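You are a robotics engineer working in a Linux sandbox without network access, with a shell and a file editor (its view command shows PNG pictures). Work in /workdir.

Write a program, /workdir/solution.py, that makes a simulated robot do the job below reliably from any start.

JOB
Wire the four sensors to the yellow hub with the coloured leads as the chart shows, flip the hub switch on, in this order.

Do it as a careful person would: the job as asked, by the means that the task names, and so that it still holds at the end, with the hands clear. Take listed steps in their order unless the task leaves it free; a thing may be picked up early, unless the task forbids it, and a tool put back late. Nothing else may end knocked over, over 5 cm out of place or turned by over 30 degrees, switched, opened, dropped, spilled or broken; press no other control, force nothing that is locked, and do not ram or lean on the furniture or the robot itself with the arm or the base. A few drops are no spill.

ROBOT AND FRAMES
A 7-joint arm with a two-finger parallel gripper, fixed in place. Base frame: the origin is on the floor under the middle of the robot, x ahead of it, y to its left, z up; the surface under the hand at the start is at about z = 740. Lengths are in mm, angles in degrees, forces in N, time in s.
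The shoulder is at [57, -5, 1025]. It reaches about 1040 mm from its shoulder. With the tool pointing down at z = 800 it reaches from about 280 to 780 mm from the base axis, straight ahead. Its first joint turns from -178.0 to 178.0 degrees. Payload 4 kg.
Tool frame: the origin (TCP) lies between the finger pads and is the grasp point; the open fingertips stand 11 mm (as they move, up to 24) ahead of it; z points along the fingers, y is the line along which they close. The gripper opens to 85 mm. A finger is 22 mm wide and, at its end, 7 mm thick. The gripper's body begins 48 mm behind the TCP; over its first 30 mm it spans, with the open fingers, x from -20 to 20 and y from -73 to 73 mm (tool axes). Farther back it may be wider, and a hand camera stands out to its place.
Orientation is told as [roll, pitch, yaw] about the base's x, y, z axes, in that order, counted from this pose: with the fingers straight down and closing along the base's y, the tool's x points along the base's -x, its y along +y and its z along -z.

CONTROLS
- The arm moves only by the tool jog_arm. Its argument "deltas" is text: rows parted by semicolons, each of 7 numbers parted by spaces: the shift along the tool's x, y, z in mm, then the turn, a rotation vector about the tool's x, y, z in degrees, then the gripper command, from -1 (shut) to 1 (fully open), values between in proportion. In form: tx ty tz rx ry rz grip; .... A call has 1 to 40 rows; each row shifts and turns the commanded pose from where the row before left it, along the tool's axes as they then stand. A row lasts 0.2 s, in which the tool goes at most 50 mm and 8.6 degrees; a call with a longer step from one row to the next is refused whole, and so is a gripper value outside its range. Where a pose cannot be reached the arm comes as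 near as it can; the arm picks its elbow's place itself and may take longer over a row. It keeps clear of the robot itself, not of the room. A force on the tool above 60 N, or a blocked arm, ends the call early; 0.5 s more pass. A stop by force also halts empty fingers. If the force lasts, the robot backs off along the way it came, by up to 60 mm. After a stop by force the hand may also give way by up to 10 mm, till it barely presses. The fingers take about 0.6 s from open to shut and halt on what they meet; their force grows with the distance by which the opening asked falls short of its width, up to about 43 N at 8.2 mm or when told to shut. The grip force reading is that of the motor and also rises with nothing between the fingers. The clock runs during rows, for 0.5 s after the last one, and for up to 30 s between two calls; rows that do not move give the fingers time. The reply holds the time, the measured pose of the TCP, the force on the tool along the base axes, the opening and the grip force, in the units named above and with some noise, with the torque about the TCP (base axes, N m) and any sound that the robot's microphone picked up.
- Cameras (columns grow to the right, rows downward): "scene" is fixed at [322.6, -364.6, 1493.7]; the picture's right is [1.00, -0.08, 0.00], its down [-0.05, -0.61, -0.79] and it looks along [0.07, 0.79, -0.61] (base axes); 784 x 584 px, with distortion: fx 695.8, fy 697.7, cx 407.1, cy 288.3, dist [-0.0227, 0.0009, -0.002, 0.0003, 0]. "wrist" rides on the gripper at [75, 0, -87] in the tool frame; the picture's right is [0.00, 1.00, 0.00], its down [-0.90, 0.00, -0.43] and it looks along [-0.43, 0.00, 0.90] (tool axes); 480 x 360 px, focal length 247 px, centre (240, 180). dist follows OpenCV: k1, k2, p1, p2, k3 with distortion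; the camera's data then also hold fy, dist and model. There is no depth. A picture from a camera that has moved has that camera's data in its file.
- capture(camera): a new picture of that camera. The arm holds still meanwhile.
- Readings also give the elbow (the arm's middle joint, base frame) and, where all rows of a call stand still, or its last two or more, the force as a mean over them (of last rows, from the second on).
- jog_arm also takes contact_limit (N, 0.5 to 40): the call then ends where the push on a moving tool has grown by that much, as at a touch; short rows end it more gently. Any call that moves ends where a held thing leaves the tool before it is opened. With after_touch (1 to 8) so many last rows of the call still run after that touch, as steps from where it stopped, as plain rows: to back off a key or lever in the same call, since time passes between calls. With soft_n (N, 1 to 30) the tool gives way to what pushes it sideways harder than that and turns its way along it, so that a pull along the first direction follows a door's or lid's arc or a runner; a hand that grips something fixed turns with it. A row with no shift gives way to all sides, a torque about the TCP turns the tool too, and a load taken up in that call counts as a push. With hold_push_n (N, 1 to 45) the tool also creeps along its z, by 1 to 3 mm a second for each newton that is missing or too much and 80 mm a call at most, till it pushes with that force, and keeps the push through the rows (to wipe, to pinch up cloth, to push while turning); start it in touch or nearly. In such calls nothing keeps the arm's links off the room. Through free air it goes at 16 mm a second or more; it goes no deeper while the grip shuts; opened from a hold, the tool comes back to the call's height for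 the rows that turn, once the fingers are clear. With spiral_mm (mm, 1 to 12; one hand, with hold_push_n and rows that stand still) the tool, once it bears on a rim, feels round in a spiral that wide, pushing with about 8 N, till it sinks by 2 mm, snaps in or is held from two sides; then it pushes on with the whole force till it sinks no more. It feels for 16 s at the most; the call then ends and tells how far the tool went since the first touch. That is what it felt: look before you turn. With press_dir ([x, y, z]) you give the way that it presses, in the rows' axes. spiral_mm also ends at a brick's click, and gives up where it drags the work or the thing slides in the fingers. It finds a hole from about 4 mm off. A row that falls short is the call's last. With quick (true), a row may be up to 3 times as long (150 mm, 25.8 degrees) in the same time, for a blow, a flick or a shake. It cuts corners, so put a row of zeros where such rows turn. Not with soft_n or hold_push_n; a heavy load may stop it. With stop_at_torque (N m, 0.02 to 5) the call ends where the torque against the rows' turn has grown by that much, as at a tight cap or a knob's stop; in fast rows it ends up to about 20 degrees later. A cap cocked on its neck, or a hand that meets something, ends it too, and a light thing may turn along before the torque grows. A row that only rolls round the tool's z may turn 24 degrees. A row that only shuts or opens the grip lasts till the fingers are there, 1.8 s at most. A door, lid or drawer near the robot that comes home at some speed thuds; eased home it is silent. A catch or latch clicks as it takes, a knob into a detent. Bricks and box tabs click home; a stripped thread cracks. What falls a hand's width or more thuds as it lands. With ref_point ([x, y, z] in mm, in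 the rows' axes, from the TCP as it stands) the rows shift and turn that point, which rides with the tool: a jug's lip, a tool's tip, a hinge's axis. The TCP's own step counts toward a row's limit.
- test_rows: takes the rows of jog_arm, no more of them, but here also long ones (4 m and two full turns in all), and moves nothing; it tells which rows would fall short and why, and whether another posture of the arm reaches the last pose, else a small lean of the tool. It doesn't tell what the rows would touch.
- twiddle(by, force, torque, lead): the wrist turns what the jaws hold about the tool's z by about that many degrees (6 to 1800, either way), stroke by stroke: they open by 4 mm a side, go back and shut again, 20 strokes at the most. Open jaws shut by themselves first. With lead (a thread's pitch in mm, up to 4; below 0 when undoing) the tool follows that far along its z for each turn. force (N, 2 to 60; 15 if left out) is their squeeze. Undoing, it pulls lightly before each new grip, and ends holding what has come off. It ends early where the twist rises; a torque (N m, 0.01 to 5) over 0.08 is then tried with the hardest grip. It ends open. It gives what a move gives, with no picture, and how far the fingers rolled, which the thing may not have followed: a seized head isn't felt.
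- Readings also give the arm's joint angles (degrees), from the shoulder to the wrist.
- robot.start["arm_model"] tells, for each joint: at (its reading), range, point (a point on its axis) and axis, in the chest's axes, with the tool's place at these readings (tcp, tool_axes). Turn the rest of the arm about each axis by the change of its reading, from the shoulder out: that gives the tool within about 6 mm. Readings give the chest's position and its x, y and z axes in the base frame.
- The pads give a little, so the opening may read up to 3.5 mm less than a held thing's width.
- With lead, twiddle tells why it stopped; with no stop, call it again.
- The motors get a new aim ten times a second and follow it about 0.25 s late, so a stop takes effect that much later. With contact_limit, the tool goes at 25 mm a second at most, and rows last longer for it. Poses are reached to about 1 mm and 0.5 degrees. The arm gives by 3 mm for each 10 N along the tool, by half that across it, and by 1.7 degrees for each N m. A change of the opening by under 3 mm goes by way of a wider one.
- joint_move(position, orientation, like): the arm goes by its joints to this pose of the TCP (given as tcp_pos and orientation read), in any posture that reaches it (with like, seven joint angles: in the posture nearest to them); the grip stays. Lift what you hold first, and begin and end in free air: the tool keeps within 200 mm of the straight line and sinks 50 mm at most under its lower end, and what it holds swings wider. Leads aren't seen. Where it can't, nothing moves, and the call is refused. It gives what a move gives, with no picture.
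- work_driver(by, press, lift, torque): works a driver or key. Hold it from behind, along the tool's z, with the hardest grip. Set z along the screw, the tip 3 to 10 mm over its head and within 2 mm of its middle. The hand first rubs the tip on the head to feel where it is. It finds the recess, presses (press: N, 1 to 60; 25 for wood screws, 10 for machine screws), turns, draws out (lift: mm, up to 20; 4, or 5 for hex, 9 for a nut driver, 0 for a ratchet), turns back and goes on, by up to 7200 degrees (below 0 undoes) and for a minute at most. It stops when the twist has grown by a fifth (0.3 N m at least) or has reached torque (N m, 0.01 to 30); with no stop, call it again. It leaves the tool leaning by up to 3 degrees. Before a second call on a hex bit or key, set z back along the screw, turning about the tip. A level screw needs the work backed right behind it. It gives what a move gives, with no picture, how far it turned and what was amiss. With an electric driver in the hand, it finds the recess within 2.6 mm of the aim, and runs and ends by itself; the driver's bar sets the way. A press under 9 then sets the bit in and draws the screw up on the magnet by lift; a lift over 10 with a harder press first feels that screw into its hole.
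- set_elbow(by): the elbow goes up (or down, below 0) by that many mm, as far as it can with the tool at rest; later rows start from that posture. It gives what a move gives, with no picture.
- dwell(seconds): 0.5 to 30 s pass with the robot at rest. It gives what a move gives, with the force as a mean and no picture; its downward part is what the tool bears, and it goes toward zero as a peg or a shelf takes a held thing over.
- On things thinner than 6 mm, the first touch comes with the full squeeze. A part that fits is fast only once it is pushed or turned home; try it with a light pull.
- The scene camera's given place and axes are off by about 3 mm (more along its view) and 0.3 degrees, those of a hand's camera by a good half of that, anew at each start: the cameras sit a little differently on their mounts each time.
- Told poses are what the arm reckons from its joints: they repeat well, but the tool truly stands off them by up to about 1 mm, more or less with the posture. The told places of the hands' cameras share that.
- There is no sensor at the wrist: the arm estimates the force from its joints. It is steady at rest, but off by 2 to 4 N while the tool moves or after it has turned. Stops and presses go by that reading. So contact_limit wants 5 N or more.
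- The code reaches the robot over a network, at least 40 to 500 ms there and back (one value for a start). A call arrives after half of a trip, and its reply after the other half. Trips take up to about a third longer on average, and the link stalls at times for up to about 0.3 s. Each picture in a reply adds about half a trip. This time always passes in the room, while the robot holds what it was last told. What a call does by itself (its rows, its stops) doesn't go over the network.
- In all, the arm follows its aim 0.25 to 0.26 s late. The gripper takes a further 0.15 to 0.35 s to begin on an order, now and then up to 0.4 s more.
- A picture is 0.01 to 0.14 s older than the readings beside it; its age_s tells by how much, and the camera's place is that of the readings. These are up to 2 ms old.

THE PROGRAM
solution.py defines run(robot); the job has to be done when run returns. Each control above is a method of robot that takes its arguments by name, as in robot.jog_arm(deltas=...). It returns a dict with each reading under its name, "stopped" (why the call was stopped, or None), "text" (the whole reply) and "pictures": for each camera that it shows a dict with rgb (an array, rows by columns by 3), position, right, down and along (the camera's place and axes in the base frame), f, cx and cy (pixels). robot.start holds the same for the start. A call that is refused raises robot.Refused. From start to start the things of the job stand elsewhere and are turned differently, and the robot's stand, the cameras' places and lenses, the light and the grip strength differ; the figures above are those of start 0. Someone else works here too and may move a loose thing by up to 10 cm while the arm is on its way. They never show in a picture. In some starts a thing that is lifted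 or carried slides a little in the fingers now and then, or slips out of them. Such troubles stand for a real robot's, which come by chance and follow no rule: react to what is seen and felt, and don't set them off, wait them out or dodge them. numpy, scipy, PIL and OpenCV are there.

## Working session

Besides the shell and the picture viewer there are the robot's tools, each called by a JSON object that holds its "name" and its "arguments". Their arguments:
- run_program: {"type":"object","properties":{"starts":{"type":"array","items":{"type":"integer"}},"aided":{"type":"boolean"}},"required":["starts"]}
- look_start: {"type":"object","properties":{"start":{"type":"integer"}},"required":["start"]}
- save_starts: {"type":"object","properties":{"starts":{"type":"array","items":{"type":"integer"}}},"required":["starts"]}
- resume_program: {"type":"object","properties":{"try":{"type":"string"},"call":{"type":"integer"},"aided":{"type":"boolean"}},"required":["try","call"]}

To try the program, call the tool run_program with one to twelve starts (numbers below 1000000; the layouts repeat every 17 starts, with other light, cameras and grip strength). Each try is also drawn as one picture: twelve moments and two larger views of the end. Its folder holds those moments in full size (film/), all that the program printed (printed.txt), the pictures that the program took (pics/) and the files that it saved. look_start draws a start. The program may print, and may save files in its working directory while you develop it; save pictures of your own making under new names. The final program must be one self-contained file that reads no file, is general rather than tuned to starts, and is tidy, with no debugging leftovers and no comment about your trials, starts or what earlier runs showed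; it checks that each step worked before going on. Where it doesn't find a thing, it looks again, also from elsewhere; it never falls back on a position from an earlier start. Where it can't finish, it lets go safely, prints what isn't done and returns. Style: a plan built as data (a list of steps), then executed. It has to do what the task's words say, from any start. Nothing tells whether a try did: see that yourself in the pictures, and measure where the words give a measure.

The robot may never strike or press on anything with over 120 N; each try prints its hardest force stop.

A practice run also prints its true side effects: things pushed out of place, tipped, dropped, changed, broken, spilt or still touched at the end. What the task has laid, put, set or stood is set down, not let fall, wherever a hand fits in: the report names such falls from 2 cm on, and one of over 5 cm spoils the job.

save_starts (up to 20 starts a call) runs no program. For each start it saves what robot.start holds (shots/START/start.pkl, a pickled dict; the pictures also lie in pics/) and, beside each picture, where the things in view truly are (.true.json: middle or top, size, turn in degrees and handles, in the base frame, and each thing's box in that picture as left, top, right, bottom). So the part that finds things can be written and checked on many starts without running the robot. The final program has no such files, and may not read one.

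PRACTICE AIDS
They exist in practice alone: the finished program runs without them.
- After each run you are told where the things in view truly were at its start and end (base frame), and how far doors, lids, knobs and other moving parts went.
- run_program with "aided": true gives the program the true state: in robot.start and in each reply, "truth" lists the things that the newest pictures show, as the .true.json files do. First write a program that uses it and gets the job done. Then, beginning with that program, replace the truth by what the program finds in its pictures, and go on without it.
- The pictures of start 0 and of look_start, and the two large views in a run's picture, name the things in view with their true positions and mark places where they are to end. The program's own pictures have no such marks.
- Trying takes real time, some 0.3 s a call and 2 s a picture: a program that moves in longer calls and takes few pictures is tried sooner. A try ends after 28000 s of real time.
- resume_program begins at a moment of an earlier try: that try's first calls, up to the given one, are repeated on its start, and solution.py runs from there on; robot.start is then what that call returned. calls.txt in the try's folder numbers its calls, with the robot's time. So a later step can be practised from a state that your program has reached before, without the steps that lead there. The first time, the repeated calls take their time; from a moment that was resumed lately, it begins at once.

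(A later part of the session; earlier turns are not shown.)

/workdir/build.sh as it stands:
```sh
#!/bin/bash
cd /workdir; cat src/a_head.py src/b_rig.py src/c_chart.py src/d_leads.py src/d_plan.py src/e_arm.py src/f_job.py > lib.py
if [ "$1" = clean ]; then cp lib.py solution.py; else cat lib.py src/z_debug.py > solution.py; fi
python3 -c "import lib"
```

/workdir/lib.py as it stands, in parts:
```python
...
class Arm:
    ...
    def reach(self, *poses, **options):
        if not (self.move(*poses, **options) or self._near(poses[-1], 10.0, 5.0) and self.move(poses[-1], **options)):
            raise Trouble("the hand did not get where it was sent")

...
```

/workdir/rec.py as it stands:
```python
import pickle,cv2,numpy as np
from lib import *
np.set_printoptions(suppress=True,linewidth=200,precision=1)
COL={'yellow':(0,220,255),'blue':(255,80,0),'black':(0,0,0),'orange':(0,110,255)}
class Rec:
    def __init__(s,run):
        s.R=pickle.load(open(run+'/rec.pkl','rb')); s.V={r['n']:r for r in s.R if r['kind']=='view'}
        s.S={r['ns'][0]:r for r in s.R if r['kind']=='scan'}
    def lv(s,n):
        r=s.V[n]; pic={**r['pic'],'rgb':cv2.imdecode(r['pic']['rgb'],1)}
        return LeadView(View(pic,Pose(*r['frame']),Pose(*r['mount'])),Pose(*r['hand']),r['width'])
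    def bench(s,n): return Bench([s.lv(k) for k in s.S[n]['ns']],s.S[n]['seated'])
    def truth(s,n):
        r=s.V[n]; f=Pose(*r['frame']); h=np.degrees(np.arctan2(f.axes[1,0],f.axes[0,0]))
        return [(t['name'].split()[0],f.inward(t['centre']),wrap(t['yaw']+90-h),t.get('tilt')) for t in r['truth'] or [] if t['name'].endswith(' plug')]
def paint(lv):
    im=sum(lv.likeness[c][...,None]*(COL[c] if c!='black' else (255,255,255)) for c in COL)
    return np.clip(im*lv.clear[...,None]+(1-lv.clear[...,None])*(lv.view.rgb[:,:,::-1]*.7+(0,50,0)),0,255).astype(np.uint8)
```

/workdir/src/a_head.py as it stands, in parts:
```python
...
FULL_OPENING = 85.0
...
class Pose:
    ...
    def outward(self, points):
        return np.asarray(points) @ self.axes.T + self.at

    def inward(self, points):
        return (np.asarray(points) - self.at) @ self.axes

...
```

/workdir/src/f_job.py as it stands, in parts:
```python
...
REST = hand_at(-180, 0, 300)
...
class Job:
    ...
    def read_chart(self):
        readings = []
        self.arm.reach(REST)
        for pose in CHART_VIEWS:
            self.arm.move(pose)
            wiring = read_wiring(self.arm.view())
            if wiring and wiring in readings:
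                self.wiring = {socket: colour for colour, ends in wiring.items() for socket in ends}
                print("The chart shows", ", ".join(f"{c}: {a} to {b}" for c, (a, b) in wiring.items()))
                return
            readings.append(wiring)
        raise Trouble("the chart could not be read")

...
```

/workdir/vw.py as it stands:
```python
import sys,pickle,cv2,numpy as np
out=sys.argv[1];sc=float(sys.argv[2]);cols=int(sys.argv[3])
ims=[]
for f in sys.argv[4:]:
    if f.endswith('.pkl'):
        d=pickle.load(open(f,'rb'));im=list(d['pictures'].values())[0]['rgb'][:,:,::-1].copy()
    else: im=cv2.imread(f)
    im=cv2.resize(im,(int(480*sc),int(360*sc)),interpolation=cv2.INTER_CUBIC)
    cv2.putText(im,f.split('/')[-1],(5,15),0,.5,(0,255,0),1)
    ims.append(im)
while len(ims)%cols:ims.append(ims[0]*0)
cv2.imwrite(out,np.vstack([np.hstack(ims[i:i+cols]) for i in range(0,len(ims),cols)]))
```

```bash
cd /workdir && for s in 0 1 3 5 12; do echo == $s; grep -E "HANDLE|take|TROUBLE|park|inserted|knob|pop" runs/010_start$s/log.txt | sed -E 's/ T\[.*//; s/ +/ /g' | awk '/HANDLE/{printf "\n%s %s",$1,$NF;next}{printf " %s",$0}' | cut -c1-190; echo; done; tail -12 runs/010_start0/log.txt; ls runs/010_start14/pics | grep png | tr '\n' ' '
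```

```text
== 0

HANDLE#55 HIGH  take bla[-148. -90. 7.] y20 p0 q0.95 open 28 back -4 side 0 cost 0.0 [-151.7 -91.4 25.5] lean -0  inserted True [ 0.3 -0.3 -0.3]
HANDLE#80 6  take ora[-108.6 -164.8 7. ] y7 p0 q0.88 open 28 back -4 side 15 cost 0.2 [-112.6 -165.3 25.5] lean -0  inserted True [ 0.1 -0.3 -1.2]
HANDLE#105 MID  take blu[-80.9 74.1 7. ] y7 p0 q0.94 open 28 back -4 side 0 cost 0.1 [-84.9 73.6 25.5] lean -0  inserted True [ 0.9 -0.4 -0.8]
HANDLE#132 2  take bla[-154.1 -25.4 7. ] y50 p0 q0.93 open 28 back -4 side -27 cost 0.3 [-156.7 -28.5 25.5] lean -0  inserted True [ 0.1 -0.5 -0.4]
HANDLE#157 TOP  take ora[ -97.4 -225. 7. ] y-18 p0 q0.87 open 28 back -4 side 0 cost 0.4 [-101.2 -223.8 25.5] lean -0  inserted True [-0.3 -0.1 -1.1]
HANDLE#182 LOW  take yel[-108.1 243.8 7. ] y-10 p0 q0.95 open 28 back -4 side 0 cost 0.0 [-112.1 244.5 25.5] lean -0  inserted True [ 0.5 -0.5 -0.9]
HANDLE#209 None  take blu[-72.1 20.4 7. ] y-18 p0 q0.93 open 28 back -29 side -9 cost 3.4 [-99.6 29.4 25.5] lean -0  park at [-100. -10. 7.] -18
HANDLE#232 3  take yel[-114.9 188.9 7. ] y-5 p0 q0.90 open 28 back -4 side -42 cost 0.5 [-118.9 189.2 25.5] lean -0  inserted True [ 0.4 -0.3 -0.8]
HANDLE#257 5  take blu[-102.4 -1.9 7. ] y-48 p0 q0.93 open 28 back -9 side -15 cost 1.2 [-111.4 7.9 27. ] lean 12  inserted True [ 0.1 -0.5 -0.3] knob 39.0 knob -39.0

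== 1

HANDLE#50 5  take blu[-71.1 43.6 7. ] y1 p0 q0.94 open 28 back -4 side 0 cost 0.3 [-75.1 43.6 25.5] lean -0  inserted True [ 0.9 -0.6 -1. ]
HANDLE#76 2  take bla[-162. -20.4 7. ] y1 p0 q0.92 open 28 back -4 side 0 cost 0.0 [-166. -20.5 25.5] lean -0  inserted True [ 0.7 -0.5 -0.3]
HANDLE#103 HIGH  take bla[-122.6 -89.3 7. ] y-14 p0 q0.92 open 28 back -4 side -3 cost 0.1 [-126.5 -88.3 25.5] lean -0  inserted True [ 0.1 -0.6 -1.2]
HANDLE#128 TOP  take ora[-100.3 -252.2 7. ] y26 p0 q0.87 open 28 back -4 side 0 cost 0.1 [-103.9 -253.9 25.5] lean -0  inserted True [ 0.2 -0.8 -0.8]
HANDLE#153 6  take ora[-120.2 -199.3 7. ] y14 p0 q0.87 open 28 back -4 side 0 cost 0.1 [-124.1 -200.2 25.5] lean -0  inserted True [ 0.3 -0.7 -0.7]
HANDLE#179 3  take yel[-45.6 227.7 7. ] y-22 p0 q0.94 open 28 back -9 side 0 cost 1.1 [-57.9 232.6 27. ] lean 12  inserted True [ 0.9 -0.7 -1. ]
HANDLE#206 MID  take blu[-78.6 94.4 7. ] y33 p0 q0.93 open 28 back -17 side 12 cost 3.5 [-100.6 80.3 27.4] lean 24  park at [-100. 120. 7.] 24
HANDLE#228 MID  take blu[-100.5 119.9 7. ] y34 p0 q0.92 open 28 back -4 side 0 cost 0.2 [-103.8 117.7 25.5] lean -0  inserted True [ 1.3 -0.6 -0.9]
HANDLE#254 LOW  take yel[-41. 267.9 7. ] y38 p0 q0.92 open 28 back -17 side 0 cost 4.4 [-61.6 251.9 27.4] lean 24  park at [-100. 270. 7.] 25
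HANDLE#275 LOW  take yel[-101.1 268.4 7. ] y48 p0 q0.92 open 28 back -4 side 0 cost 0.1 [-103.8 265.5 25.5] lean -0  inserted True [ 1.4 -0.7 -0.6] knob 39.0 knob -42.0

== 3

HANDLE#50 2  take bla[-87.9 -15.7 7. ] y-36 p0 q0.90 open 28 back -4 side 0 cost 0.0 [-91.2 -13.3 25.5] lean -0  inserted True [ 0.3 0.8 -1. ]
HANDLE#75 TOP  take ora[-145.6 -250. 7. ] y-2 p0 q0.85 open 28 back -4 side 0 cost 0.1 [-149.6 -249.8 25.5] lean -0  inserted True [ 0.4 0.9 -0.9]
HANDLE#101 6  take ora[-124.4 -186. 7. ] y1 p0 q0.85 open 28 back -4 side 0 cost 0.1 [-128.4 -186.1 25.5] lean -0  inserted True [-0.1 1. -0.9]
HANDLE#127 HIGH  take bla[-116.3 -63.3 7. ] y-36 p0 q0.90 open 28 back -4 side 0 cost 0.1 [-119.6 -60.9 25.5] lean -0  inserted True [-0.1 0.6 -1.2]
HANDLE#152 3  take yel[-203.2 130.6 7. ] y-19 p0 q0.94 open 28 back -4 side 0 cost 0.2 [-207. 131.9 25.5] lean -0  inserted True [ 0.5 1.1 -0.5]
HANDLE#178 LOW  take yel[-194.3 215.9 7. ] y25 p0 q0.93 open 28 back -4 side 0 cost 0.2 [-198. 214.2 25.5] lean -0  inserted True [ 0.1 0.9 -0.6]
HANDLE#204 5  take blu[-84.3 78.5 7. ] y-24 p0 q0.92 open 28 back -4 side 12 cost 0.1 [-88. 80.2 25.5] lean -0  inserted True [ 1.4 1. -1.1]
HANDLE#229 MID  take blu[-36.3 134.9 7. ] y19 p0 q0.93 open 28 back -29 side 0 cost 3.6 [-63.8 125.6 25.5] lean -0  park at [-100. 140. 7.] 20
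HANDLE#249 MID  take blu[-99.3 139.5 7. ] y27 p0 q0.93 open 28 back -4 side 0 cost 0.1 [-102.8 137.7 25.5] lean -0  inserted True [ 0.4 1. -0.6] knob 39.0 knob -39.0

== 5

HANDLE#65 5  take blu[-73.1 40.7 7. ] y-1 p0 q0.92 open 28 back -4 side 0 cost 0.1 [-77.1 40.8 25.5] lean -0  inserted True [ 0.9 0.3 -1.1]
HANDLE#89 6  take ora[ -50.8 -212.3 7. ] y5 p0 q0.85 open 28 back -4 side 0 cost 0.2 [ -54.8 -212.6 25.5] lean -0  inserted True [-0.1 0.5 -0.5]
HANDLE#117 HIGH  take bla[-120.3 -136.6 7. ] y4 p0 q0.90 open 28 back -4 side 0 cost 0.1 [-124.3 -136.9 25.5] lean -0  inserted True [-0.1 0.3 -0.9]
HANDLE#145 3  take yel[-164.5 133.3 7. ] y39 p0 q0.91 open 28 back -4 side 0 cost 0.1 [-167.6 130.7 25.5] lean -0  inserted True [ 0.3 0.2 -0.8]
HANDLE#174 MID  take blu[-63.5 98.3 7. ] y22 p0 q0.92 open 28 back -4 side 0 cost 0.3 [-67.2 96.8 25.5] lean -0  inserted True [ 0.9 -0.1 -1. ]
HANDLE#199 2  take bla[-124.2 -82.6 7. ] y5 p0 q0.91 open 21 back -4 side 9 cost 0.6 [-128.2 -82.9 25.5] lean -0  inserted True [ 0.3 0.2 -0.6]
HANDLE#225 LOW  take yel[-188.7 185.6 7. ] y54 p0 q0.90 open 28 back -4 side 0 cost 0.2 [-191.1 182.4 25.5] lean -0  inserted True [ 0.1 0.2 -0.6]
HANDLE#255 TOP  take ora[ -51. -263.2 7. ] y-33 p0 q0.83 open 28 back -29 side 0 cost 3.5 [ -75.4 -247.6 25.5] lean -0  park at [-100. -260. 7.] -23
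HANDLE#278 TOP  take ora[ -98.8 -259.6 7. ] y-25 p0 q0.84 open 28 back -4 side 0 cost 0.3 [-102.5 -257.9 25.5] lean -0  inserted True [-0.1 0.4 -0.9] knob 39.0 knob -39.0

== 12

HANDLE#48 6  take ora[-173.9 -151.1 7. ] y-9 p0 q0.85 open 28 back -4 side 0 cost 0.0 [-177.8 -150.4 25.5] lean -0  inserted True [ 0.4 0.6 -1.4]
HANDLE#73 5  take blu[-96.1 50.6 7. ] y11 p0 q0.93 open 28 back -4 side 0 cost 0.1 [-100. 49.8 25.5] lean -0  inserted True [ 0.7 0.7 -0.6]
HANDLE#99 2  take bla[-123.2 -31.6 7. ] y1 p0 q0.93 open 28 back -4 side 3 cost 0.1 [-127.2 -31.7 25.5] lean -0  inserted True [ 0.1 0.7 -0.9]
HANDLE#126 LOW  take yel[-185.1 190.6 7. ] y-36 p0 q0.93 open 28 back -4 side 0 cost 0.0 [-188.4 192.9 25.5] lean -0  inserted True [ 0.8 0.7 -0.8]
HANDLE#150 3  take yel[-213.4 136.1 7. ] y-59 p0 q0.90 open 28 back -4 side 0 cost 0.2 [-215.5 139.5 25.5] lean -0  inserted True [ 0.3 0.6 -0.7]
HANDLE#176 MID  take blu[-104.4 104.6 7. ] y31 p0 q0.92 open 28 back -4 side 0 cost 0.1 [-107.8 102.5 25.5] lean -0  inserted True [ 0. 0.6 -1.1]
HANDLE#203 HIGH  take bla[-111. -93.6 7. ] y-13 p0 q0.86 open 28 back -4 side -33 cost 0.6 [-114.9 -92.7 25.5] lean -0  inserted True [-5. 0.7 -0.8]
HANDLE#228 TOP  take ora[-172.2 -215.9 7. ] y-68 p0 q0.80 open 28 back -4 side 27 cost 0.5 [-173.7 -212.2 25.5] lean -0  inserted True [ 0.1 0.6 -0.6] knob 39.0 knob -39.0

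  insert 5 held [-8.7 -0.  21.8]
    jog#271 t369.1 [-70.1 -59.8  65.9] r[  0.1 -12.   -0.1] F[-0.9 -1.2 -1.7] Mz-0.03 w13.9 []  
    jog#272 t374.4 [-55.7 -60.4  65.4] r[ -0.1 -11.4  -0.3] F[-3.7 -0.4 -0.6] Mz-0.27 w13.9 ['contact_limit'] snap stopped in row 24: the force on the tool changed by as much as was asked; the commanded pose now lies on the row's line, as far along as the tool got
    jog#273 t375.4 [-55.8 -60.6  65.3] r[  0.2 -11.6   0. ] F[-3.5 -0.9 -1.9] Mz-0.24 w13.9 []  
  inserted True [ 0.1 -0.5 -0.3]
    jog#274 t376.7 [-55.1 -60.1  65.9] r[  0.2 -11.7   0. ] F[-0.7  0.3  0.8] Mz-0.17 w24.8 []  
knob 39.0
    jog#280 t384.6 [  0.1   0.7 112.5] r[-0.2  0.1 38.8] F[-0.4 -2.   0.8] Mz0.07 w36.7 ['contact_limit']  
    jog#281 t385.9 [  0.7   0.3 112.5] r[-0.3  0.1 38.8] F[ 1.8 -2.8 -0.1] Mz0.02 w12.1 []  
    jog#282 t388.9 [  0.9  -0.8 112.4] r[ -0.1  -0.1 -45. ] F[ 2.8 -1.8  0.1] Mz0.48 w12.1 [] click 
    jog#283 t390.2 [  0.1  -0.  112.6] r[ -0.1  -0.1 -45. ] F[ 0.6 -0.3  0.2] Mz0.25 w35.5 []  
knob -39.0
000_scene.png 000_wrist.png 001_scene.png 005_wrist.png 008_wrist.png 012_wrist.png 014_wrist.png 017_wrist.png 020_wrist.png 023_wrist.png 025_wrist.png 027_wrist.png 030_wrist.png 032_wrist.png 034_wrist.png 049_wrist.png 052_wrist.png 055_wrist.png 057_wrist.png 059_wrist.png 062_wrist.png 067_wrist.png 069_wrist.png 071_wrist.png 074_wrist.png 076_wrist.png 078_wrist.png 082_wrist.png 084_wrist.png 087_wrist.png 089_wrist.png 091_wrist.png 094_wrist.png 
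```

```bash
cd /workdir && python3 vw.py v/a.png 1.3 3 runs/010_start14/pics/0{49,52,55,57,59,62}_wrist.png; grep calib runs/010_start14/log.txt; cat runs/010_start14/pics/049_wrist.json; grep -B8 -A8 "insert HIGH" runs/010_start12/log.txt | cut -c1-220
```

```text
calib [489.9 488.5 739.2] 44.99 [-1.1 -0.8  1. ]
calib [489.9 488.5 740.2] 44.98 [-1.1 -0.5  0.3]
{"position": [429.4, 398.8, 1142.6], "right": [-0.7084, 0.7057, 0.0012], "down": [0.4238, 0.4241, 0.8003], "along": [0.5643, 0.5675, -0.5997], "f": 246.7, "cx": 240.0, "cy": 180.0, "age_s": 0.029}scan#205 bla[-111.   -93.6    7. ] y-13 p0 q0.86 | ora[-171.8 -217.2    7. ] y-61 p0 q0.90
  take bla[-111.   -93.6    7. ] y-13 p0 q0.86 open 28 back -4 side -33 cost 0.6 [-114.9  -92.7   25.5] lean -0 T[-43.7  61.2  44.6] y0 t90 T[-110.7  -92.3    6.6] y-11 t90
    jog#210 t289.3 [-115.2  -93.    80.9] r[  0.    0.2 -13.1] F[-2.2  2.6 -0.1] Mz-0.01 w27.5 []  
    jog#212 t295.0 [-114.6  -92.7   25.9] r[  0.1   0.1 -13.1] F[ 1.8 -2.8 -0.8] Mz0.1 w27.5 ['contact_limit']  
    jog#213 t296.4 [-114.8  -92.6   25.9] r[  0.    0.1 -13.1] F[ 2.1 -2.3 -0.3] Mz0.11 w14.1 []  
  view#214 in hand T[-43.7  61.2  44.6] y0 t90 T[-106.5  -93.8    6.6] y-13 t91
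    jog#215 t301.5 [ -71.7 -180.4   64.9] r[ 0.   0.2 -0.2] F[ 1.6 -3.3 -1.1] Mz-0.01 w14.1 []  
  view#216 in hand T[-43.7  61.2  44.6] y0 t90 T[ -63.2 -180.7   45.6] y0 t91
  insert HIGH held [-3.9 -0.  18.9]
    jog#217 t302.8 [ -60.2 -180.5   64.8] r[ 0.   0.2 -0.3] F[ 1.5 -3.3 -1.3] Mz0.02 w14.1 []  
    jog#218 t307.1 [ -51.8 -179.4   64.2] r[ 0.3  0.6 -0. ] F[-3.   2.7  0.7] Mz0.06 w14.1 ['contact_limit'] snap stopped in row 19: the force on the tool changed by as much as was asked; the commanded pose now lies on t
    jog#219 t308.1 [ -51.8 -179.3   64.1] r[0.  0.4 0.1] F[-1.   1.3 -1.4] Mz0.04 w14.1 []  
  inserted True [-5.   0.7 -0.8]
    jog#220 t309.5 [ -50.9 -179.9   64.9] r[-0.3  0.   0.1] F[-0.   3.3 -0.7] Mz-0.01 w25.6 []  
scan#224 ora[-172.5 -216.4    7. ] y-69 p0 q0.72
HANDLE#228 ora[-172.5 -216.4    7. ] y-69 p0 q0.72 -> TOP
scan#230 ora[-172.2 -215.9    7. ] y-68 p0 q0.80
```

View /workdir/v/a.png

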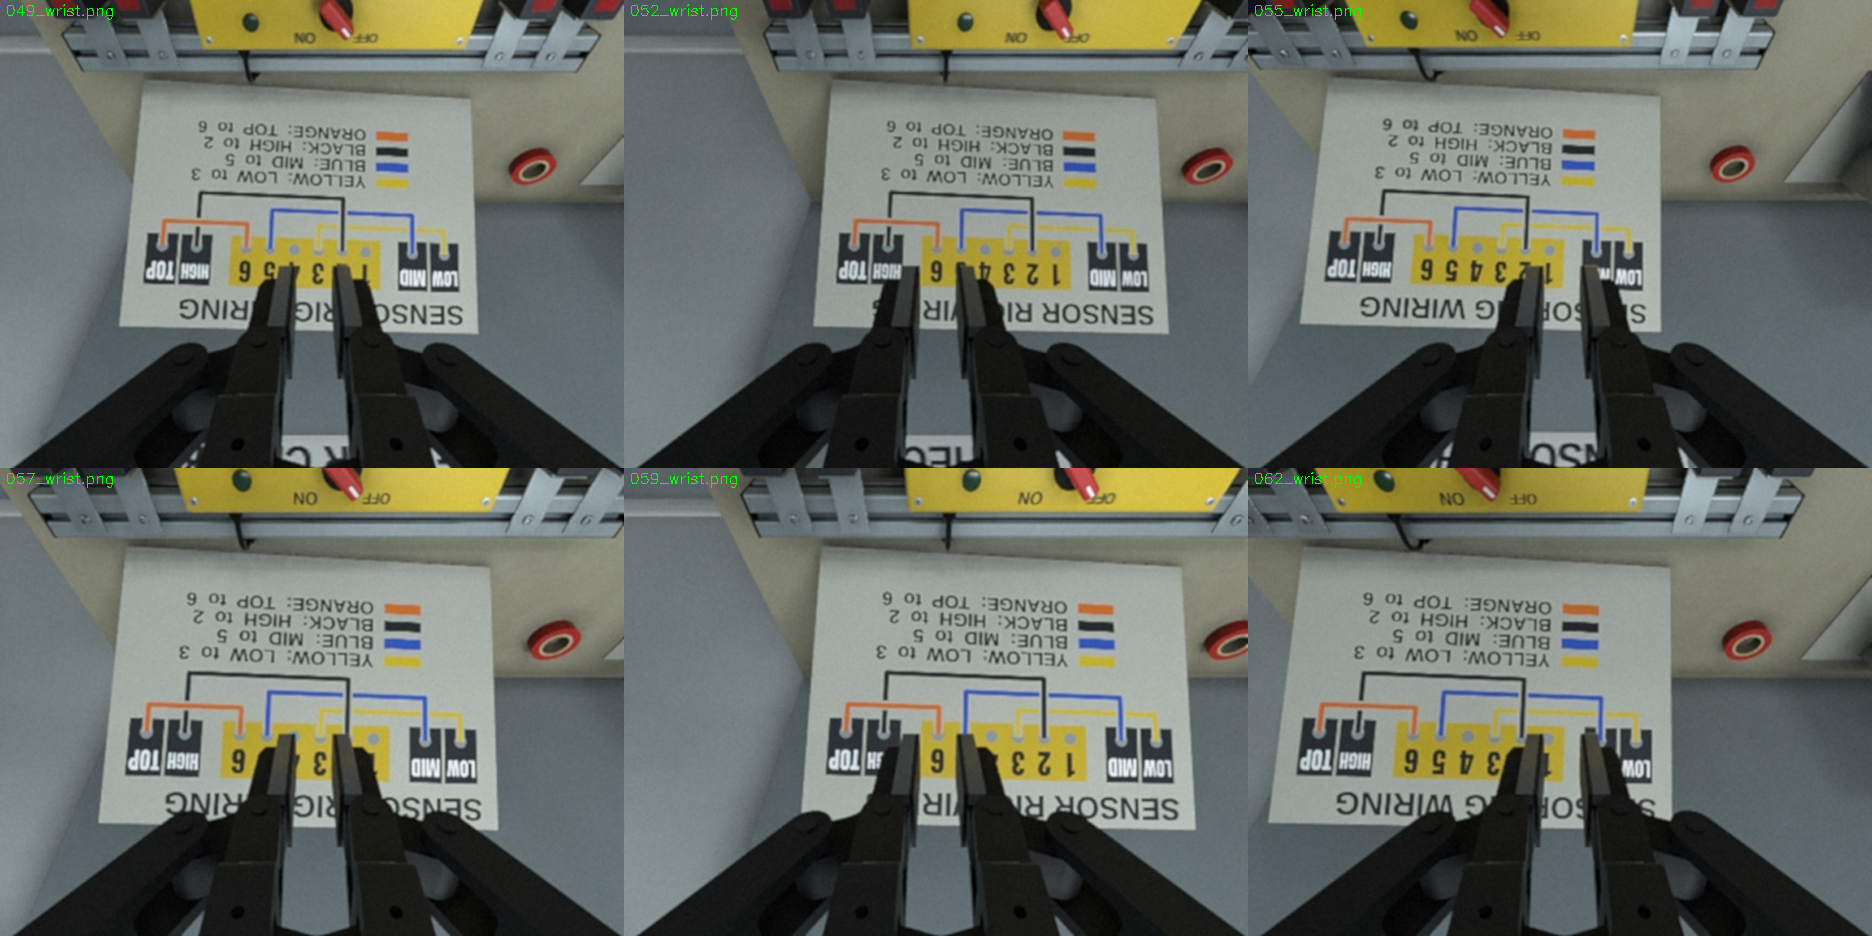

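```bash
cd /workdir && python3 - <<'E'
p='/workdir/src/f_job.py'; s=open(p).read()
s=s.replace('''        readings = []
        self.arm.reach(REST)''','''        readings = []
        self.arm.opening = FULL_OPENING
        self.arm.reach(REST)''')
open(p,'w').write(s)
E
./build.sh; cat > sm.py <<'E'
import sys,re,glob
from rec import *
for run in sorted(sum((glob.glob(f'runs/{a}') for a in sys.argv[1:]),[]),key=lambda r:(r[5:8],int(r.split('start')[1]))):
    out=[]
    for l in open(run+'/log.txt'):
        if l.startswith('HANDLE'): out.append('| '+l.split()[0][6:]+' '+l.split()[1][:3]+'>'+l.split()[-1].replace('None','P'))
        elif l.startswith('  take'):
            m=re.search(r'back (\S+) side (\S+) cost (\S+)',l)
            if float(m[3])>1.5: out.append(f'b{m[1]},c{m[3]}')
        elif l.startswith('!!'): out.append('!!'+' '.join(l.split()[4:]))
        elif 'park at' in l: out.append('park')
        elif 'spiral' in l: out.append('SPIRAL')
        elif 'inserted False' in l: out.append('NOT-IN')
        elif 'inserted True' in l:
            v=np.array(l.split('[')[1].strip(']\n').split(),float)
            if np.abs(v).max()>1.9: out.append(f'in{v}')
        elif l.startswith('NOTE'): out.append(l[5:].strip())
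        for w in ('pop','thud','crack'):
            if 'jog#' in l and w in l.split(']')[-1].split('stopped')[0]: out.append(w.upper())
    print(run[5:],' '.join(out))
    r=Rec(run); last=None; o=[]
    for n,v in r.V.items():
        if v['width']<20 and v['truth']:
            hand=Pose(*v['hand']); c,at,yaw,tilt=min(r.truth(n),key=lambda t:np.linalg.norm(t[1]-hand.outward(18*Z)))
            h=hand.inward(at)
            if last and n-last[0]<6 and (np.linalg.norm(h-last[1])>1.7 or abs(tilt-last[2])>2): o.append(f'#{n}{h-last[1]}t{tilt}')
            last=(n,h,tilt)
    if o: print('    slides',' '.join(o))
E
python3 sm.py '010*'
```

```text
010_start0 | #55 bla>HIGH | #80 ora>6 | #105 blu>MID | #132 bla>2 | #157 ora>TOP | #182 yel>LOW | #209 blu>P b-29,c3.4 park | #232 yel>3 | #257 blu>5
010_start1 | #50 blu>5 | #76 bla>2 | #103 bla>HIGH | #128 ora>TOP | #153 ora>6 | #179 yel>3 | #206 blu>MID b-17,c3.5 park | #228 blu>MID | #254 yel>LOW b-17,c4.4 park | #275 yel>LOW
010_start3 | #50 bla>2 | #75 ora>TOP | #101 ora>6 | #127 bla>HIGH | #152 yel>3 | #178 yel>LOW | #204 blu>5 | #229 blu>MID b-29,c3.6 park | #249 blu>MID
010_start5 | #65 blu>5 | #89 ora>6 | #117 bla>HIGH | #145 yel>3 | #174 blu>MID | #199 bla>2 | #225 yel>LOW | #255 ora>TOP b-29,c3.5 park | #278 ora>TOP
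010_start12 | #48 ora>6 | #73 blu>5 | #99 bla>2 | #126 yel>LOW | #150 yel>3 | #176 blu>MID | #203 bla>HIGH in[-5.   0.7 -0.8] | #228 ora>TOP
010_start14 
```

{"name": "run_program", "arguments": {"starts": [2,4,6,7,8,9,10,11,13,14,15,16], "aided": true}}

```text
start 2: the program ran to its end; ended at 495 s after 264 calls; force stops 0; side effects: none; picture: runs/011_start2/film.png
truly, at the start (base frame, mm): yellow lead middle [131.0, 532.0, 743.0]; yellow plug middle [243.0, 599.0, 747.0], turned -71.0 degrees; yellow plug middle [261.0, 548.0, 747.0], turned -71.0 degrees; black lead middle [361.0, 262.0, 744.0]; black plug middle [411.0, 383.0, 747.0], turned -36.0 degrees; black plug middle [455.0, 351.0, 747.0], turned -36.0 degrees; orange lead middle [334.0, 127.0, 743.0]; orange plug middle [390.0, 245.0, 747.0], turned -37.0 degrees; orange plug middle [433.0, 213.0, 747.0], turned -37.0 degrees; blue lead middle [257.0, 355.0, 743.0]; blue plug middle [280.0, 483.0, 747.0], turned -22.0 degrees; blue plug middle [330.0, 463.0, 747.0], turned -22.0 degrees; hub switch middle [419.0, 489.0, 831.0], turned to 0.0 degrees (shut 0.0, open 90.0)
truly, at the end (base frame, mm): yellow lead middle [212.0, 466.0, 762.0]; yellow plug middle [222.0, 625.0, 785.0], turned -45.0 degrees; yellow plug middle [374.0, 473.0, 785.0], turned -45.0 degrees; black lead middle [349.0, 334.0, 764.0]; black plug middle [345.0, 501.0, 784.0], turned -46.0 degrees; black plug middle [515.0, 331.0, 785.0], turned -45.0 degrees; orange lead middle [421.0, 250.0, 762.0]; orange plug middle [459.0, 388.0, 785.0], turned -45.0 degrees; orange plug middle [554.0, 292.0, 785.0], turned -45.0 degrees; blue lead middle [266.0, 418.0, 761.0]; blue plug middle [261.0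, 586.0, 785.0], turned -45.0 degrees; blue plug middle [430.0, 416.0, 785.0], turned -45.0 degrees; hub switch middle [419.0, 489.0, 831.0], turned to 89.8 degrees (shut 0.0, open 90.0)
truly, parts that move: hub switch turns from 0 (shut) to 90 (open) degrees: 0 at the start, 0 to 89.8 on the way, 89.8 at the end
The chart shows yellow: LOW to 3, blue: MID to 5, black: HIGH to 2, orange: TOP to 6
Done: the sensors are wired as the chart shows and the hub is switched on.

start 4: the program ran to its end; ended at 382 s after 268 calls; force stops 0; side effects: none; picture: runs/011_start4/film.png
truly, at the start (base frame, mm): yellow lead middle [192.0, 512.0, 743.0]; yellow plug middle [234.0, 629.0, 747.0], turned -40.0 degrees; yellow plug middle [295.0, 605.0, 747.0], turned -35.0 degrees; black lead middle [365.0, 224.0, 743.0]; black plug middle [393.0, 352.0, 747.0], turned -24.0 degrees; black plug middle [441.0, 329.0, 747.0], turned -30.0 degrees; orange lead middle [394.0, 253.0, 745.0]; orange plug middle [513.0, 307.0, 747.0], turned -79.0 degrees; orange plug middle [525.0, 254.0, 747.0], turned -76.0 degrees; blue lead middle [206.0, 483.0, 745.0]; blue plug middle [329.0, 530.0, 747.0], turned -79.0 degrees; blue plug middle [336.0, 477.0, 747.0], turned -78.0 degrees; hub switch middle [489.0, 489.0, 831.0], turned to 0.0 degrees (shut 0.0, open 90.0)
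truly, at the end (base frame, mm): yellow lead middle [283.0, 467.0, 762.0]; yellow plug middle [293.0, 625.0, 785.0], turned -45.0 degrees; yellow plug middle [445.0, 473.0, 785.0], turned -45.0 degrees; black lead middle [420.0, 334.0, 762.0]; black plug middle [416.0, 501.0, 785.0], turned -45.0 degrees; black plug middle [586.0, 332.0, 785.0], turned -45.0 degrees; orange lead middle [482.0, 260.0, 761.0]; orange plug middle [529.0, 388.0, 785.0], turned -45.0 degrees; orange plug middle [625.0, 292.0, 785.0], turned -45.0 degrees; blue lead middle [336.0, 419.0, 762.0]; blue plug middle [331.0, 586.0, 785.0], turned -45.0 degrees; blue plug middle [501.0, 416.0, 785.0], turned -45.0 degrees; hub switch middle [489.0, 489.0, 831.0], turned to 89.9 degrees (shut 0.0, open 90.0); wiring chart middle [638.0, 625.0, 873.0], turned -48.0 degrees
truly, parts that move: hub switch turns from 0 (shut) to 90 (open) degrees: 0 at the start, 0 to 90 on the way, 89.9 at the end
The chart shows yellow: LOW to 3, blue: MID to 5, black: HIGH to 2, orange: TOP to 6
Done: the sensors are wired as the chart shows and the hub is switched on.

start 6: the program ran to its end; ended at 428 s after 264 calls; force stops 0; side effects: none; picture: runs/011_start6/film.png
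truly, at the start (base frame, mm): yellow lead middle [163.0, 441.0, 743.0]; yellow plug middle [219.0, 559.0, 747.0], turned -37.0 degrees; yellow plug middle [262.0, 526.0, 747.0], turned -37.0 degrees; black lead middle [343.0, 233.0, 743.0]; black plug middle [428.0, 332.0, 747.0], turned -52.0 degrees; black plug middle [461.0, 290.0, 747.0], turned -52.0 degrees; orange lead middle [513.0, 101.0, 743.0]; orange plug middle [519.0, 232.0, 747.0], turned -15.0 degrees; orange plug middle [572.0, 218.0, 747.0], turned -15.0 degrees; blue lead middle [272.0, 243.0, 744.0]; blue plug middle [292.0, 371.0, 747.0], turned -20.0 degrees; blue plug middle [339.0, 355.0, 747.0], turned -21.0 degrees; hub switch middle [454.0, 454.0, 831.0], turned to 0.0 degrees (shut 0.0, open 90.0)
truly, at the end (base frame, mm): yellow lead middle [256.0, 424.0, 762.0]; yellow plug middle [257.0, 589.0, 785.0], turned -45.0 degrees; yellow plug middle [409.0, 437.0, 785.0], turned -45.0 degrees; black lead middle [385.0, 299.0, 761.0]; black plug middle [381.0, 466.0, 785.0], turned -45.0 degrees; black plug middle [551.0, 296.0, 785.0], turned -45.0 degrees; orange lead middle [451.0, 219.0, 762.0]; orange plug middle [494.0, 353.0, 785.0], turned -45.0 degrees; orange plug middle [589.0, 257.0, 785.0], turned -45.0 degrees; blue lead middle [293.0, 400.0, 762.0]; blue plug middle [295.0, 550.0, 786.0], turned -45.0 degrees; blue plug middle [466.0, 381.0, 785.0], turned -46.0 degrees; hub switch middle [454.0, 454.0, 831.0], turned to 89.8 degrees (shut 0.0, open 90.0); wiring chart middle [550.0, 643.0, 873.0], turned -45.0 degrees
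truly, parts that move: hub switch turns from 0 (shut) to 90 (open) degrees: 0 at the start, 0 to 89.8 on the way, 89.8 at the end
The chart shows yellow: LOW to 3, blue: MID to 5, black: HIGH to 2, orange: TOP to 6
Done: the sensors are wired as the chart shows and the hub is switched on.

start 7: the program ran to its end; ended at 502 s after 302 calls; force stops 0; side effects: none; picture: runs/011_start7/film.png
truly, at the start (base frame, mm): yellow lead middle [232.0, 426.0, 743.0]; yellow plug middle [292.0, 543.0, 747.0], turned -39.0 degrees; yellow plug middle [334.0, 509.0, 747.0], turned -39.0 degrees; black lead middle [392.0, 243.0, 744.0]; black plug middle [476.0, 336.0, 747.0], turned -50.0 degrees; black plug middle [514.0, 300.0, 747.0], turned -54.0 degrees; orange lead middle [370.0, 104.0, 743.0]; orange plug middle [473.0, 181.0, 747.0], turned -61.0 degrees; orange plug middle [498.0, 137.0, 747.0], turned -67.0 degrees; blue lead middle [273.0, 233.0, 743.0]; blue plug middle [316.0, 356.0, 747.0], turned -31.0 degrees; blue plug middle [362.0, 328.0, 747.0], turned -32.0 degrees; hub switch middle [489.0, 419.0, 831.0], turned to 0.0 degrees (shut 0.0, open 90.0)
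truly, at the end (base frame, mm): yellow lead middle [283.0, 396.0, 763.0]; yellow plug middle [293.0, 554.0, 785.0], turned -45.0 degrees; yellow plug middle [445.0, 402.0, 785.0], turned -45.0 degrees; black lead middle [418.0, 266.0, 762.0]; black plug middle [416.0, 430.0, 785.0], turned -45.0 degrees; black plug middle [586.0, 261.0, 785.0], turned -45.0 degrees; orange lead middle [489.0, 181.0, 762.0]; orange plug middle [529.0, 317.0, 785.0], turned -45.0 degrees; orange plug middle [625.0, 222.0, 785.0], turned -45.0 degrees; blue lead middle [337.0, 347.0, 761.0]; blue plug middle [331.0, 515.0, 785.0], turned -45.0 degrees; blue plug middle [501.0, 346.0, 785.0], turned -46.0 degrees; hub switch middle [489.0, 419.0, 831.0], turned to 90.0 degrees (shut 0.0, open 90.0); wiring chart middle [604.0, 607.0, 873.0], turned -46.0 degrees
truly, parts that move: hub switch turns from 0 (shut) to 90 (open) degrees: 0 at the start, 0 to 90 on the way, 90 at the end
The chart shows yellow: LOW to 3, blue: MID to 5, black: HIGH to 2, orange: TOP to 6
Done: the sensors are wired as the chart shows and the hub is switched on.

start 8: the program ran to its end; ended at 498 s after 277 calls; force stops 0; side effects: none; picture: runs/011_start8/film.png
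truly, at the start (base frame, mm): yellow lead middle [167.0, 503.0, 743.0]; yellow plug middle [267.0, 588.0, 747.0], turned -62.0 degrees; yellow plug middle [293.0, 540.0, 747.0], turned -62.0 degrees; black lead middle [354.0, 211.0, 743.0]; black plug middle [421.0, 323.0, 747.0], turned -43.0 degrees; black plug middle [460.0, 287.0, 747.0], turned -43.0 degrees; orange lead middle [475.0, 117.0, 743.0]; orange plug middle [493.0, 246.0, 747.0], turned -20.0 degrees; orange plug middle [544.0, 228.0, 747.0], turned -20.0 degrees; blue lead middle [210.0, 380.0, 743.0]; blue plug middle [324.0, 444.0, 747.0], turned -72.0 degrees; blue plug middle [340.0, 393.0, 747.0], turned -72.0 degrees; hub switch middle [489.0, 419.0, 831.0], turned to 0.0 degrees (shut 0.0, open 90.0)
truly, at the end (base frame, mm): yellow lead middle [286.0, 393.0, 762.0]; yellow plug middle [293.0, 554.0, 785.0], turned -45.0 degrees; yellow plug middle [444.0, 402.0, 785.0], turned -45.0 degrees; black lead middle [419.0, 265.0, 762.0]; black plug middle [416.0, 430.0, 785.0], turned -45.0 degrees; black plug middle [586.0, 261.0, 785.0], turned -45.0 degrees; orange lead middle [489.0, 181.0, 761.0]; orange plug middle [529.0, 317.0, 785.0], turned -45.0 degrees; orange plug middle [625.0, 222.0, 785.0], turned -45.0 degrees; blue lead middle [336.0, 348.0, 762.0]; blue plug middle [332.0, 515.0, 785.0], turned -45.0 degrees; blue plug middle [501.0, 346.0, 785.0], turned -45.0 degrees; hub switch middle [489.0, 419.0, 831.0], turned to 89.8 degrees (shut 0.0, open 90.0); wiring chart middle [626.0, 583.0, 873.0], turned -44.0 degrees
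truly, parts that move: hub switch turns from 0 (shut) to 90 (open) degrees: 0 at the start, 0 to 89.8 on the way, 89.8 at the end
The chart shows yellow: LOW to 3, blue: MID to 5, black: HIGH to 2, orange: TOP to 6
Done: the sensors are wired as the chart shows and the hub is switched on.

start 9: the program ran to its end; ended at 367 s after 267 calls; force stops 0; side effects: none; picture: runs/011_start9/film.png
truly, at the start (base frame, mm): yellow lead middle [155.0, 450.0, 743.0]; yellow plug middle [246.0, 543.0, 747.0], turned -56.0 degrees; yellow plug middle [277.0, 499.0, 747.0], turned -57.0 degrees; black lead middle [420.0, 347.0, 743.0]; black plug middle [466.0, 469.0, 747.0], turned -32.0 degrees; black plug middle [511.0, 440.0, 747.0], turned -32.0 degrees; orange lead middle [459.0, 204.0, 743.0]; orange plug middle [523.0, 318.0, 747.0], turned -41.0 degrees; orange plug middle [564.0, 282.0, 747.0], turned -41.0 degrees; blue lead middle [273.0, 475.0, 743.0]; blue plug middle [373.0, 559.0, 747.0], turned -62.0 degrees; blue plug middle [399.0, 511.0, 747.0], turned -62.0 degrees; hub switch middle [525.0, 525.0, 831.0], turned to 0.0 degrees (shut 0.0, open 90.0)
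truly, at the end (base frame, mm): yellow lead middle [318.0, 502.0, 762.0]; yellow plug middle [328.0, 660.0, 785.0], turned -45.0 degrees; yellow plug middle [480.0, 508.0, 785.0], turned -45.0 degrees; black lead middle [456.0, 369.0, 762.0]; black plug middle [452.0, 536.0, 785.0], turned -45.0 degrees; black plug middle [621.0, 367.0, 785.0], turned -45.0 degrees; orange lead middle [527.0, 285.0, 761.0]; orange plug middle [565.0, 423.0, 785.0], turned -45.0 degrees; orange plug middle [660.0, 328.0, 785.0], turned -45.0 degrees; blue lead middle [371.0, 454.0, 761.0]; blue plug middle [367.0, 621.0, 785.0], turned -45.0 degrees; blue plug middle [536.0, 452.0, 785.0], turned -45.0 degrees; hub switch middle [525.0, 525.0, 831.0], turned to 90.0 degrees (shut 0.0, open 90.0); wiring chart middle [665.0, 665.0, 873.0], turned -44.0 degrees
truly, parts that move: hub switch turns from 0 (shut) to 90 (open) degrees: 0 at the start, 0 to 90 on the way, 90 at the end
The chart shows yellow: LOW to 3, blue: MID to 5, black: HIGH to 2, orange: TOP to 6
Done: the sensors are wired as the chart shows and the hub is switched on.

start 10: the program ran to its end; ended at 423 s after 263 calls; force stops 0; side effects: none; picture: runs/011_start10/film.png
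truly, at the start (base frame, mm): yellow lead middle [350.0, 170.0, 744.0]; yellow plug middle [481.0, 208.0, 747.0], turned -82.0 degrees; yellow plug middle [472.0, 161.0, 747.0], turned -85.0 degrees; black lead middle [363.0, -109.0, 743.0]; black plug middle [482.0, -55.0, 747.0], turned -77.0 degrees; black plug middle [493.0, -108.0, 747.0], turned -77.0 degrees; orange lead middle [371.0, -224.0, 743.0]; orange plug middle [498.0, -193.0, 747.0], turned -88.0 degrees; orange plug middle [500.0, -247.0, 747.0], turned -88.0 degrees; blue lead middle [391.0, 79.0, 743.0]; blue plug middle [517.0, 41.0, 747.0], turned -117.0 degrees; blue plug middle [491.0, -6.0, 747.0], turned -119.0 degrees; hub switch middle [592.0, 0.0, 831.0], turned to 0.0 degrees (shut 0.0, open 90.0)
truly, at the end (base frame, mm): yellow lead middle [431.0, 121.0, 762.0]; yellow plug middle [549.0, 235.0, 785.0], turned -90.0 degrees; yellow plug middle [549.0, 20.0, 785.0], turned -90.0 degrees; black lead middle [436.0, -71.0, 763.0]; black plug middle [549.0, 60.0, 785.0], turned -90.0 degrees; black plug middle [548.0, -180.0, 786.0], turned -91.0 degrees; orange lead middle [425.0, -154.0, 761.0]; orange plug middle [549.0, -100.0, 785.0], turned -90.0 degrees; orange plug middle [549.0, -235.0, 786.0], turned -90.0 degrees; blue lead middle [433.0, 63.0, 763.0]; blue plug middle [548.0, 180.0, 785.0], turned -91.0 degrees; blue plug middle [549.0, -60.0, 785.0], turned -90.0 degrees; hub switch middle [592.0, 0.0, 831.0], turned to 89.9 degrees (shut 0.0, open 90.0); wiring chart middle [792.0, 16.0, 873.0], turned -87.0 degrees
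truly, parts that move: hub switch turns from 0 (shut) to 90 (open) degrees: 0 at the start, 0 to 89.9 on the way, 89.9 at the end
The chart shows yellow: LOW to 3, blue: MID to 5, black: HIGH to 2, orange: TOP to 6
Done: the sensors are wired as the chart shows and the hub is switched on.

start 11: the program ran to its end; ended at 424 s after 287 calls; force stops 0; side effects: none; picture: runs/011_start11/film.png
truly, at the start (base frame, mm): yellow lead middle [243.0, 539.0, 743.0]; yellow plug middle [332.0, 636.0, 747.0], turned -54.0 degrees; yellow plug middle [363.0, 592.0, 747.0], turned -54.0 degrees; black lead middle [432.0, 269.0, 743.0]; black plug middle [491.0, 386.0, 747.0], turned -39.0 degrees; black plug middle [533.0, 352.0, 747.0], turned -39.0 degrees; orange lead middle [622.0, 207.0, 743.0]; orange plug middle [643.0, 336.0, 747.0], turned -21.0 degrees; orange plug middle [694.0, 317.0, 747.0], turned -21.0 degrees; blue lead middle [350.0, 374.0, 743.0]; blue plug middle [409.0, 491.0, 747.0], turned -39.0 degrees; blue plug middle [451.0, 457.0, 747.0], turned -39.0 degrees; hub switch middle [525.0, 525.0, 831.0], turned to 0.0 degrees (shut 0.0, open 90.0)
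truly, at the end (base frame, mm): yellow lead middle [319.0, 502.0, 762.0]; yellow plug middle [328.0, 660.0, 785.0], turned -45.0 degrees; yellow plug middle [480.0, 508.0, 785.0], turned -45.0 degrees; black lead middle [461.0, 365.0, 762.0]; black plug middle [452.0, 536.0, 786.0], turned -43.0 degrees; black plug middle [621.0, 367.0, 785.0], turned -45.0 degrees; orange lead middle [522.0, 290.0, 762.0]; orange plug middle [565.0, 423.0, 785.0], turned -45.0 degrees; orange plug middle [660.0, 328.0, 785.0], turned -45.0 degrees; blue lead middle [372.0, 454.0, 760.0]; blue plug middle [367.0, 621.0, 785.0], turned -45.0 degrees; blue plug middle [536.0, 452.0, 785.0], turned -46.0 degrees; hub switch middle [525.0, 525.0, 831.0], turned to 89.8 degrees (shut 0.0, open 90.0); wiring chart middle [673.0, 656.0, 873.0], turned -45.0 degrees
truly, parts that move: hub switch turns from 0 (shut) to 90 (open) degrees: 0 at the start, 0 to 89.8 on the way, 89.8 at the end
The chart shows yellow: LOW to 3, blue: MID to 5, black: HIGH to 2, orange: TOP to 6
Done: the sensors are wired as the chart shows and the hub is switched on.

start 13: the program ran to its end; ended at 424 s after 292 calls; force stops 0; side effects: none; picture: runs/011_start13/film.png
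truly, at the start (base frame, mm): yellow lead middle [209.0, 326.0, 743.0]; yellow plug middle [239.0, 454.0, 747.0], turned -25.0 degrees; yellow plug middle [288.0, 431.0, 747.0], turned -25.0 degrees; black lead middle [415.0, 126.0, 744.0]; black plug middle [422.0, 257.0, 747.0], turned -15.0 degrees; black plug middle [474.0, 243.0, 747.0], turned -15.0 degrees; orange lead middle [516.0, 25.0, 743.0]; orange plug middle [551.0, 151.0, 747.0], turned -27.0 degrees; orange plug middle [599.0, 127.0, 747.0], turned -27.0 degrees; blue lead middle [386.0, 218.0, 743.0]; blue plug middle [419.0, 345.0, 747.0], turned -26.0 degrees; blue plug middle [467.0, 321.0, 747.0], turned -26.0 degrees; hub switch middle [525.0, 383.0, 831.0], turned to 0.0 degrees (shut 0.0, open 90.0)
truly, at the end (base frame, mm): yellow lead middle [319.0, 360.0, 762.0]; yellow plug middle [328.0, 519.0, 785.0], turned -45.0 degrees; yellow plug middle [480.0, 367.0, 785.0], turned -45.0 degrees; black lead middle [455.0, 228.0, 764.0]; black plug middle [452.0, 395.0, 785.0], turned -45.0 degrees; black plug middle [621.0, 225.0, 785.0], turned -45.0 degrees; orange lead middle [519.0, 152.0, 761.0]; orange plug middle [565.0, 282.0, 785.0], turned -45.0 degrees; orange plug middle [660.0, 186.0, 785.0], turned -45.0 degrees; blue lead middle [374.0, 310.0, 760.0]; blue plug middle [367.0, 480.0, 785.0], turned -44.0 degrees; blue plug middle [536.0, 310.0, 785.0], turned -45.0 degrees; hub switch middle [525.0, 383.0, 831.0], turned to 90.0 degrees (shut 0.0, open 90.0); wiring chart middle [706.0, 491.0, 873.0], turned -47.0 degrees
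truly, parts that move: hub switch turns from 0 (shut) to 90 (open) degrees: 0 at the start, 0 to 90 on the way, 90 at the end
The chart shows yellow: LOW to 3, blue: MID to 5, black: HIGH to 2, orange: TOP to 6
Done: the sensors are wired as the chart shows and the hub is switched on.

start 14: the program ran to its end; ended at 446 s after 282 calls; force stops 0; side effects: none; picture: runs/011_start14/film.png
truly, at the start (base frame, mm): yellow lead middle [158.0, 466.0, 743.0]; yellow plug middle [261.0, 546.0, 747.0], turned -64.0 degrees; yellow plug middle [285.0, 497.0, 747.0], turned -64.0 degrees; black lead middle [313.0, 282.0, 743.0]; black plug middle [408.0, 372.0, 747.0], turned -58.0 degrees; black plug middle [436.0, 326.0, 747.0], turned -58.0 degrees; orange lead middle [397.0, 151.0, 743.0]; orange plug middle [450.0, 271.0, 747.0], turned -36.0 degrees; orange plug middle [494.0, 239.0, 747.0], turned -36.0 degrees; blue lead middle [356.0, 344.0, 748.0]; blue plug middle [371.0, 473.0, 747.0], turned -17.0 degrees; blue plug middle [422.0, 457.0, 747.0], turned -17.0 degrees; hub switch middle [489.0, 489.0, 831.0], turned to 0.0 degrees (shut 0.0, open 90.0)
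truly, at the end (base frame, mm): yellow lead middle [283.0, 466.0, 762.0]; yellow plug middle [293.0, 625.0, 785.0], turned -45.0 degrees; yellow plug middle [445.0, 473.0, 785.0], turned -45.0 degrees; black lead middle [428.0, 328.0, 760.0]; black plug middle [417.0, 500.0, 785.0], turned -43.0 degrees; black plug middle [586.0, 331.0, 785.0], turned -45.0 degrees; orange lead middle [491.0, 250.0, 761.0]; orange plug middle [529.0, 388.0, 785.0], turned -45.0 degrees; orange plug middle [625.0, 292.0, 785.0], turned -45.0 degrees; blue lead middle [336.0, 418.0, 765.0]; blue plug middle [332.0, 586.0, 785.0], turned -45.0 degrees; blue plug middle [501.0, 416.0, 785.0], turned -45.0 degrees; hub switch middle [489.0, 489.0, 831.0], turned to 90.0 degrees (shut 0.0, open 90.0); wiring chart middle [656.0, 618.0, 873.0], turned -48.0 degrees
truly, parts that move: hub switch turns from 0 (shut) to 90 (open) degrees: 0 at the start, 0 to 90 on the way, 90 at the end
The chart shows yellow: LOW to 3, blue: MID to 5, black: HIGH to 2, orange: TOP to 6
Done: the sensors are wired as the chart shows and the hub is switched on.

start 15: the program ran to its end; ended at 399 s after 263 calls; force stops 0; side effects: none; picture: runs/011_start15/film.png
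truly, at the start (base frame, mm): yellow lead middle [215.0, 366.0, 744.0]; yellow plug middle [304.0, 464.0, 747.0], turned -54.0 degrees; yellow plug middle [331.0, 422.0, 747.0], turned -49.0 degrees; black lead middle [381.0, 247.0, 743.0]; black plug middle [490.0, 318.0, 747.0], turned -69.0 degrees; black plug middle [510.0, 267.0, 747.0], turned -69.0 degrees; orange lead middle [549.0, 162.0, 743.0]; orange plug middle [649.0, 247.0, 747.0], turned -62.0 degrees; orange plug middle [674.0, 199.0, 747.0], turned -62.0 degrees; blue lead middle [274.0, 410.0, 743.0]; blue plug middle [397.0, 452.0, 747.0], turned -82.0 degrees; blue plug middle [405.0, 398.0, 747.0], turned -82.0 degrees; hub switch middle [560.0, 419.0, 831.0], turned to 0.0 degrees (shut 0.0, open 90.0)
truly, at the end (base frame, mm): yellow lead middle [354.0, 396.0, 762.0]; yellow plug middle [363.0, 554.0, 785.0], turned -45.0 degrees; yellow plug middle [515.0, 402.0, 785.0], turned -45.0 degrees; black lead middle [490.0, 264.0, 762.0]; black plug middle [487.0, 430.0, 785.0], turned -45.0 degrees; black plug middle [657.0, 261.0, 785.0], turned -45.0 degrees; orange lead middle [554.0, 188.0, 761.0]; orange plug middle [600.0, 317.0, 785.0], turned -45.0 degrees; orange plug middle [695.0, 222.0, 785.0], turned -45.0 degrees; blue lead middle [406.0, 349.0, 762.0]; blue plug middle [402.0, 515.0, 786.0], turned -45.0 degrees; blue plug middle [572.0, 346.0, 785.0], turned -45.0 degrees; hub switch middle [560.0, 419.0, 831.0], turned to 90.0 degrees (shut 0.0, open 90.0); wiring chart middle [744.0, 528.0, 873.0], turned -50.0 degrees
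truly, parts that move: hub switch turns from 0 (shut) to 90 (open) degrees: 0 at the start, 0 to 90 on the way, 90 at the end
The chart shows yellow: LOW to 3, blue: MID to 5, black: HIGH to 2, orange: TOP to 6
Done: the sensors are wired as the chart shows and the hub is switched on.

start 16: the program ran to its end; ended at 459 s after 265 calls; force stops 0; side effects: none; picture: runs/011_start16/film.png
truly, at the start (base frame, mm): yellow lead middle [196.0, 366.0, 744.0]; yellow plug middle [227.0, 493.0, 747.0], turned -25.0 degrees; yellow plug middle [276.0, 470.0, 747.0], turned -26.0 degrees; black lead middle [356.0, 322.0, 743.0]; black plug middle [469.0, 387.0, 747.0], turned -72.0 degrees; black plug middle [486.0, 336.0, 747.0], turned -72.0 degrees; orange lead middle [504.0, 180.0, 743.0]; orange plug middle [565.0, 296.0, 747.0], turned -40.0 degrees; orange plug middle [607.0, 261.0, 747.0], turned -40.0 degrees; blue lead middle [251.0, 391.0, 743.0]; blue plug middle [351.0, 476.0, 747.0], turned -62.0 degrees; blue plug middle [376.0, 428.0, 747.0], turned -62.0 degrees; hub switch middle [489.0, 489.0, 831.0], turned to 0.0 degrees (shut 0.0, open 90.0); valve middle [-14.0, 721.0, 752.0], turned 135.0 degrees
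truly, at the end (base frame, mm): yellow lead middle [283.0, 467.0, 763.0]; yellow plug middle [292.0, 625.0, 785.0], turned -45.0 degrees; yellow plug middle [444.0, 473.0, 785.0], turned -45.0 degrees; black lead middle [418.0, 336.0, 761.0]; black plug middle [416.0, 501.0, 785.0], turned -45.0 degrees; black plug middle [586.0, 332.0, 785.0], turned -45.0 degrees; orange lead middle [482.0, 261.0, 760.0]; orange plug middle [529.0, 388.0, 785.0], turned -46.0 degrees; orange plug middle [625.0, 292.0, 785.0], turned -45.0 degrees; blue lead middle [337.0, 418.0, 761.0]; blue plug middle [331.0, 586.0, 785.0], turned -45.0 degrees; blue plug middle [501.0, 416.0, 785.0], turned -45.0 degrees; hub switch middle [489.0, 489.0, 831.0], turned to 90.0 degrees (shut 0.0, open 90.0); wiring chart middle [659.0, 617.0, 873.0], turned -47.0 degrees
truly, parts that move: hub switch turns from 0 (shut) to 90 (open) degrees: 0 at the start, 0 to 90 on the way, 90 at the end
The chart shows yellow: LOW to 3, blue: MID to 5, black: HIGH to 2, orange: TOP to 6
Done: the sensors are wired as the chart shows and the hub is switched on.
```

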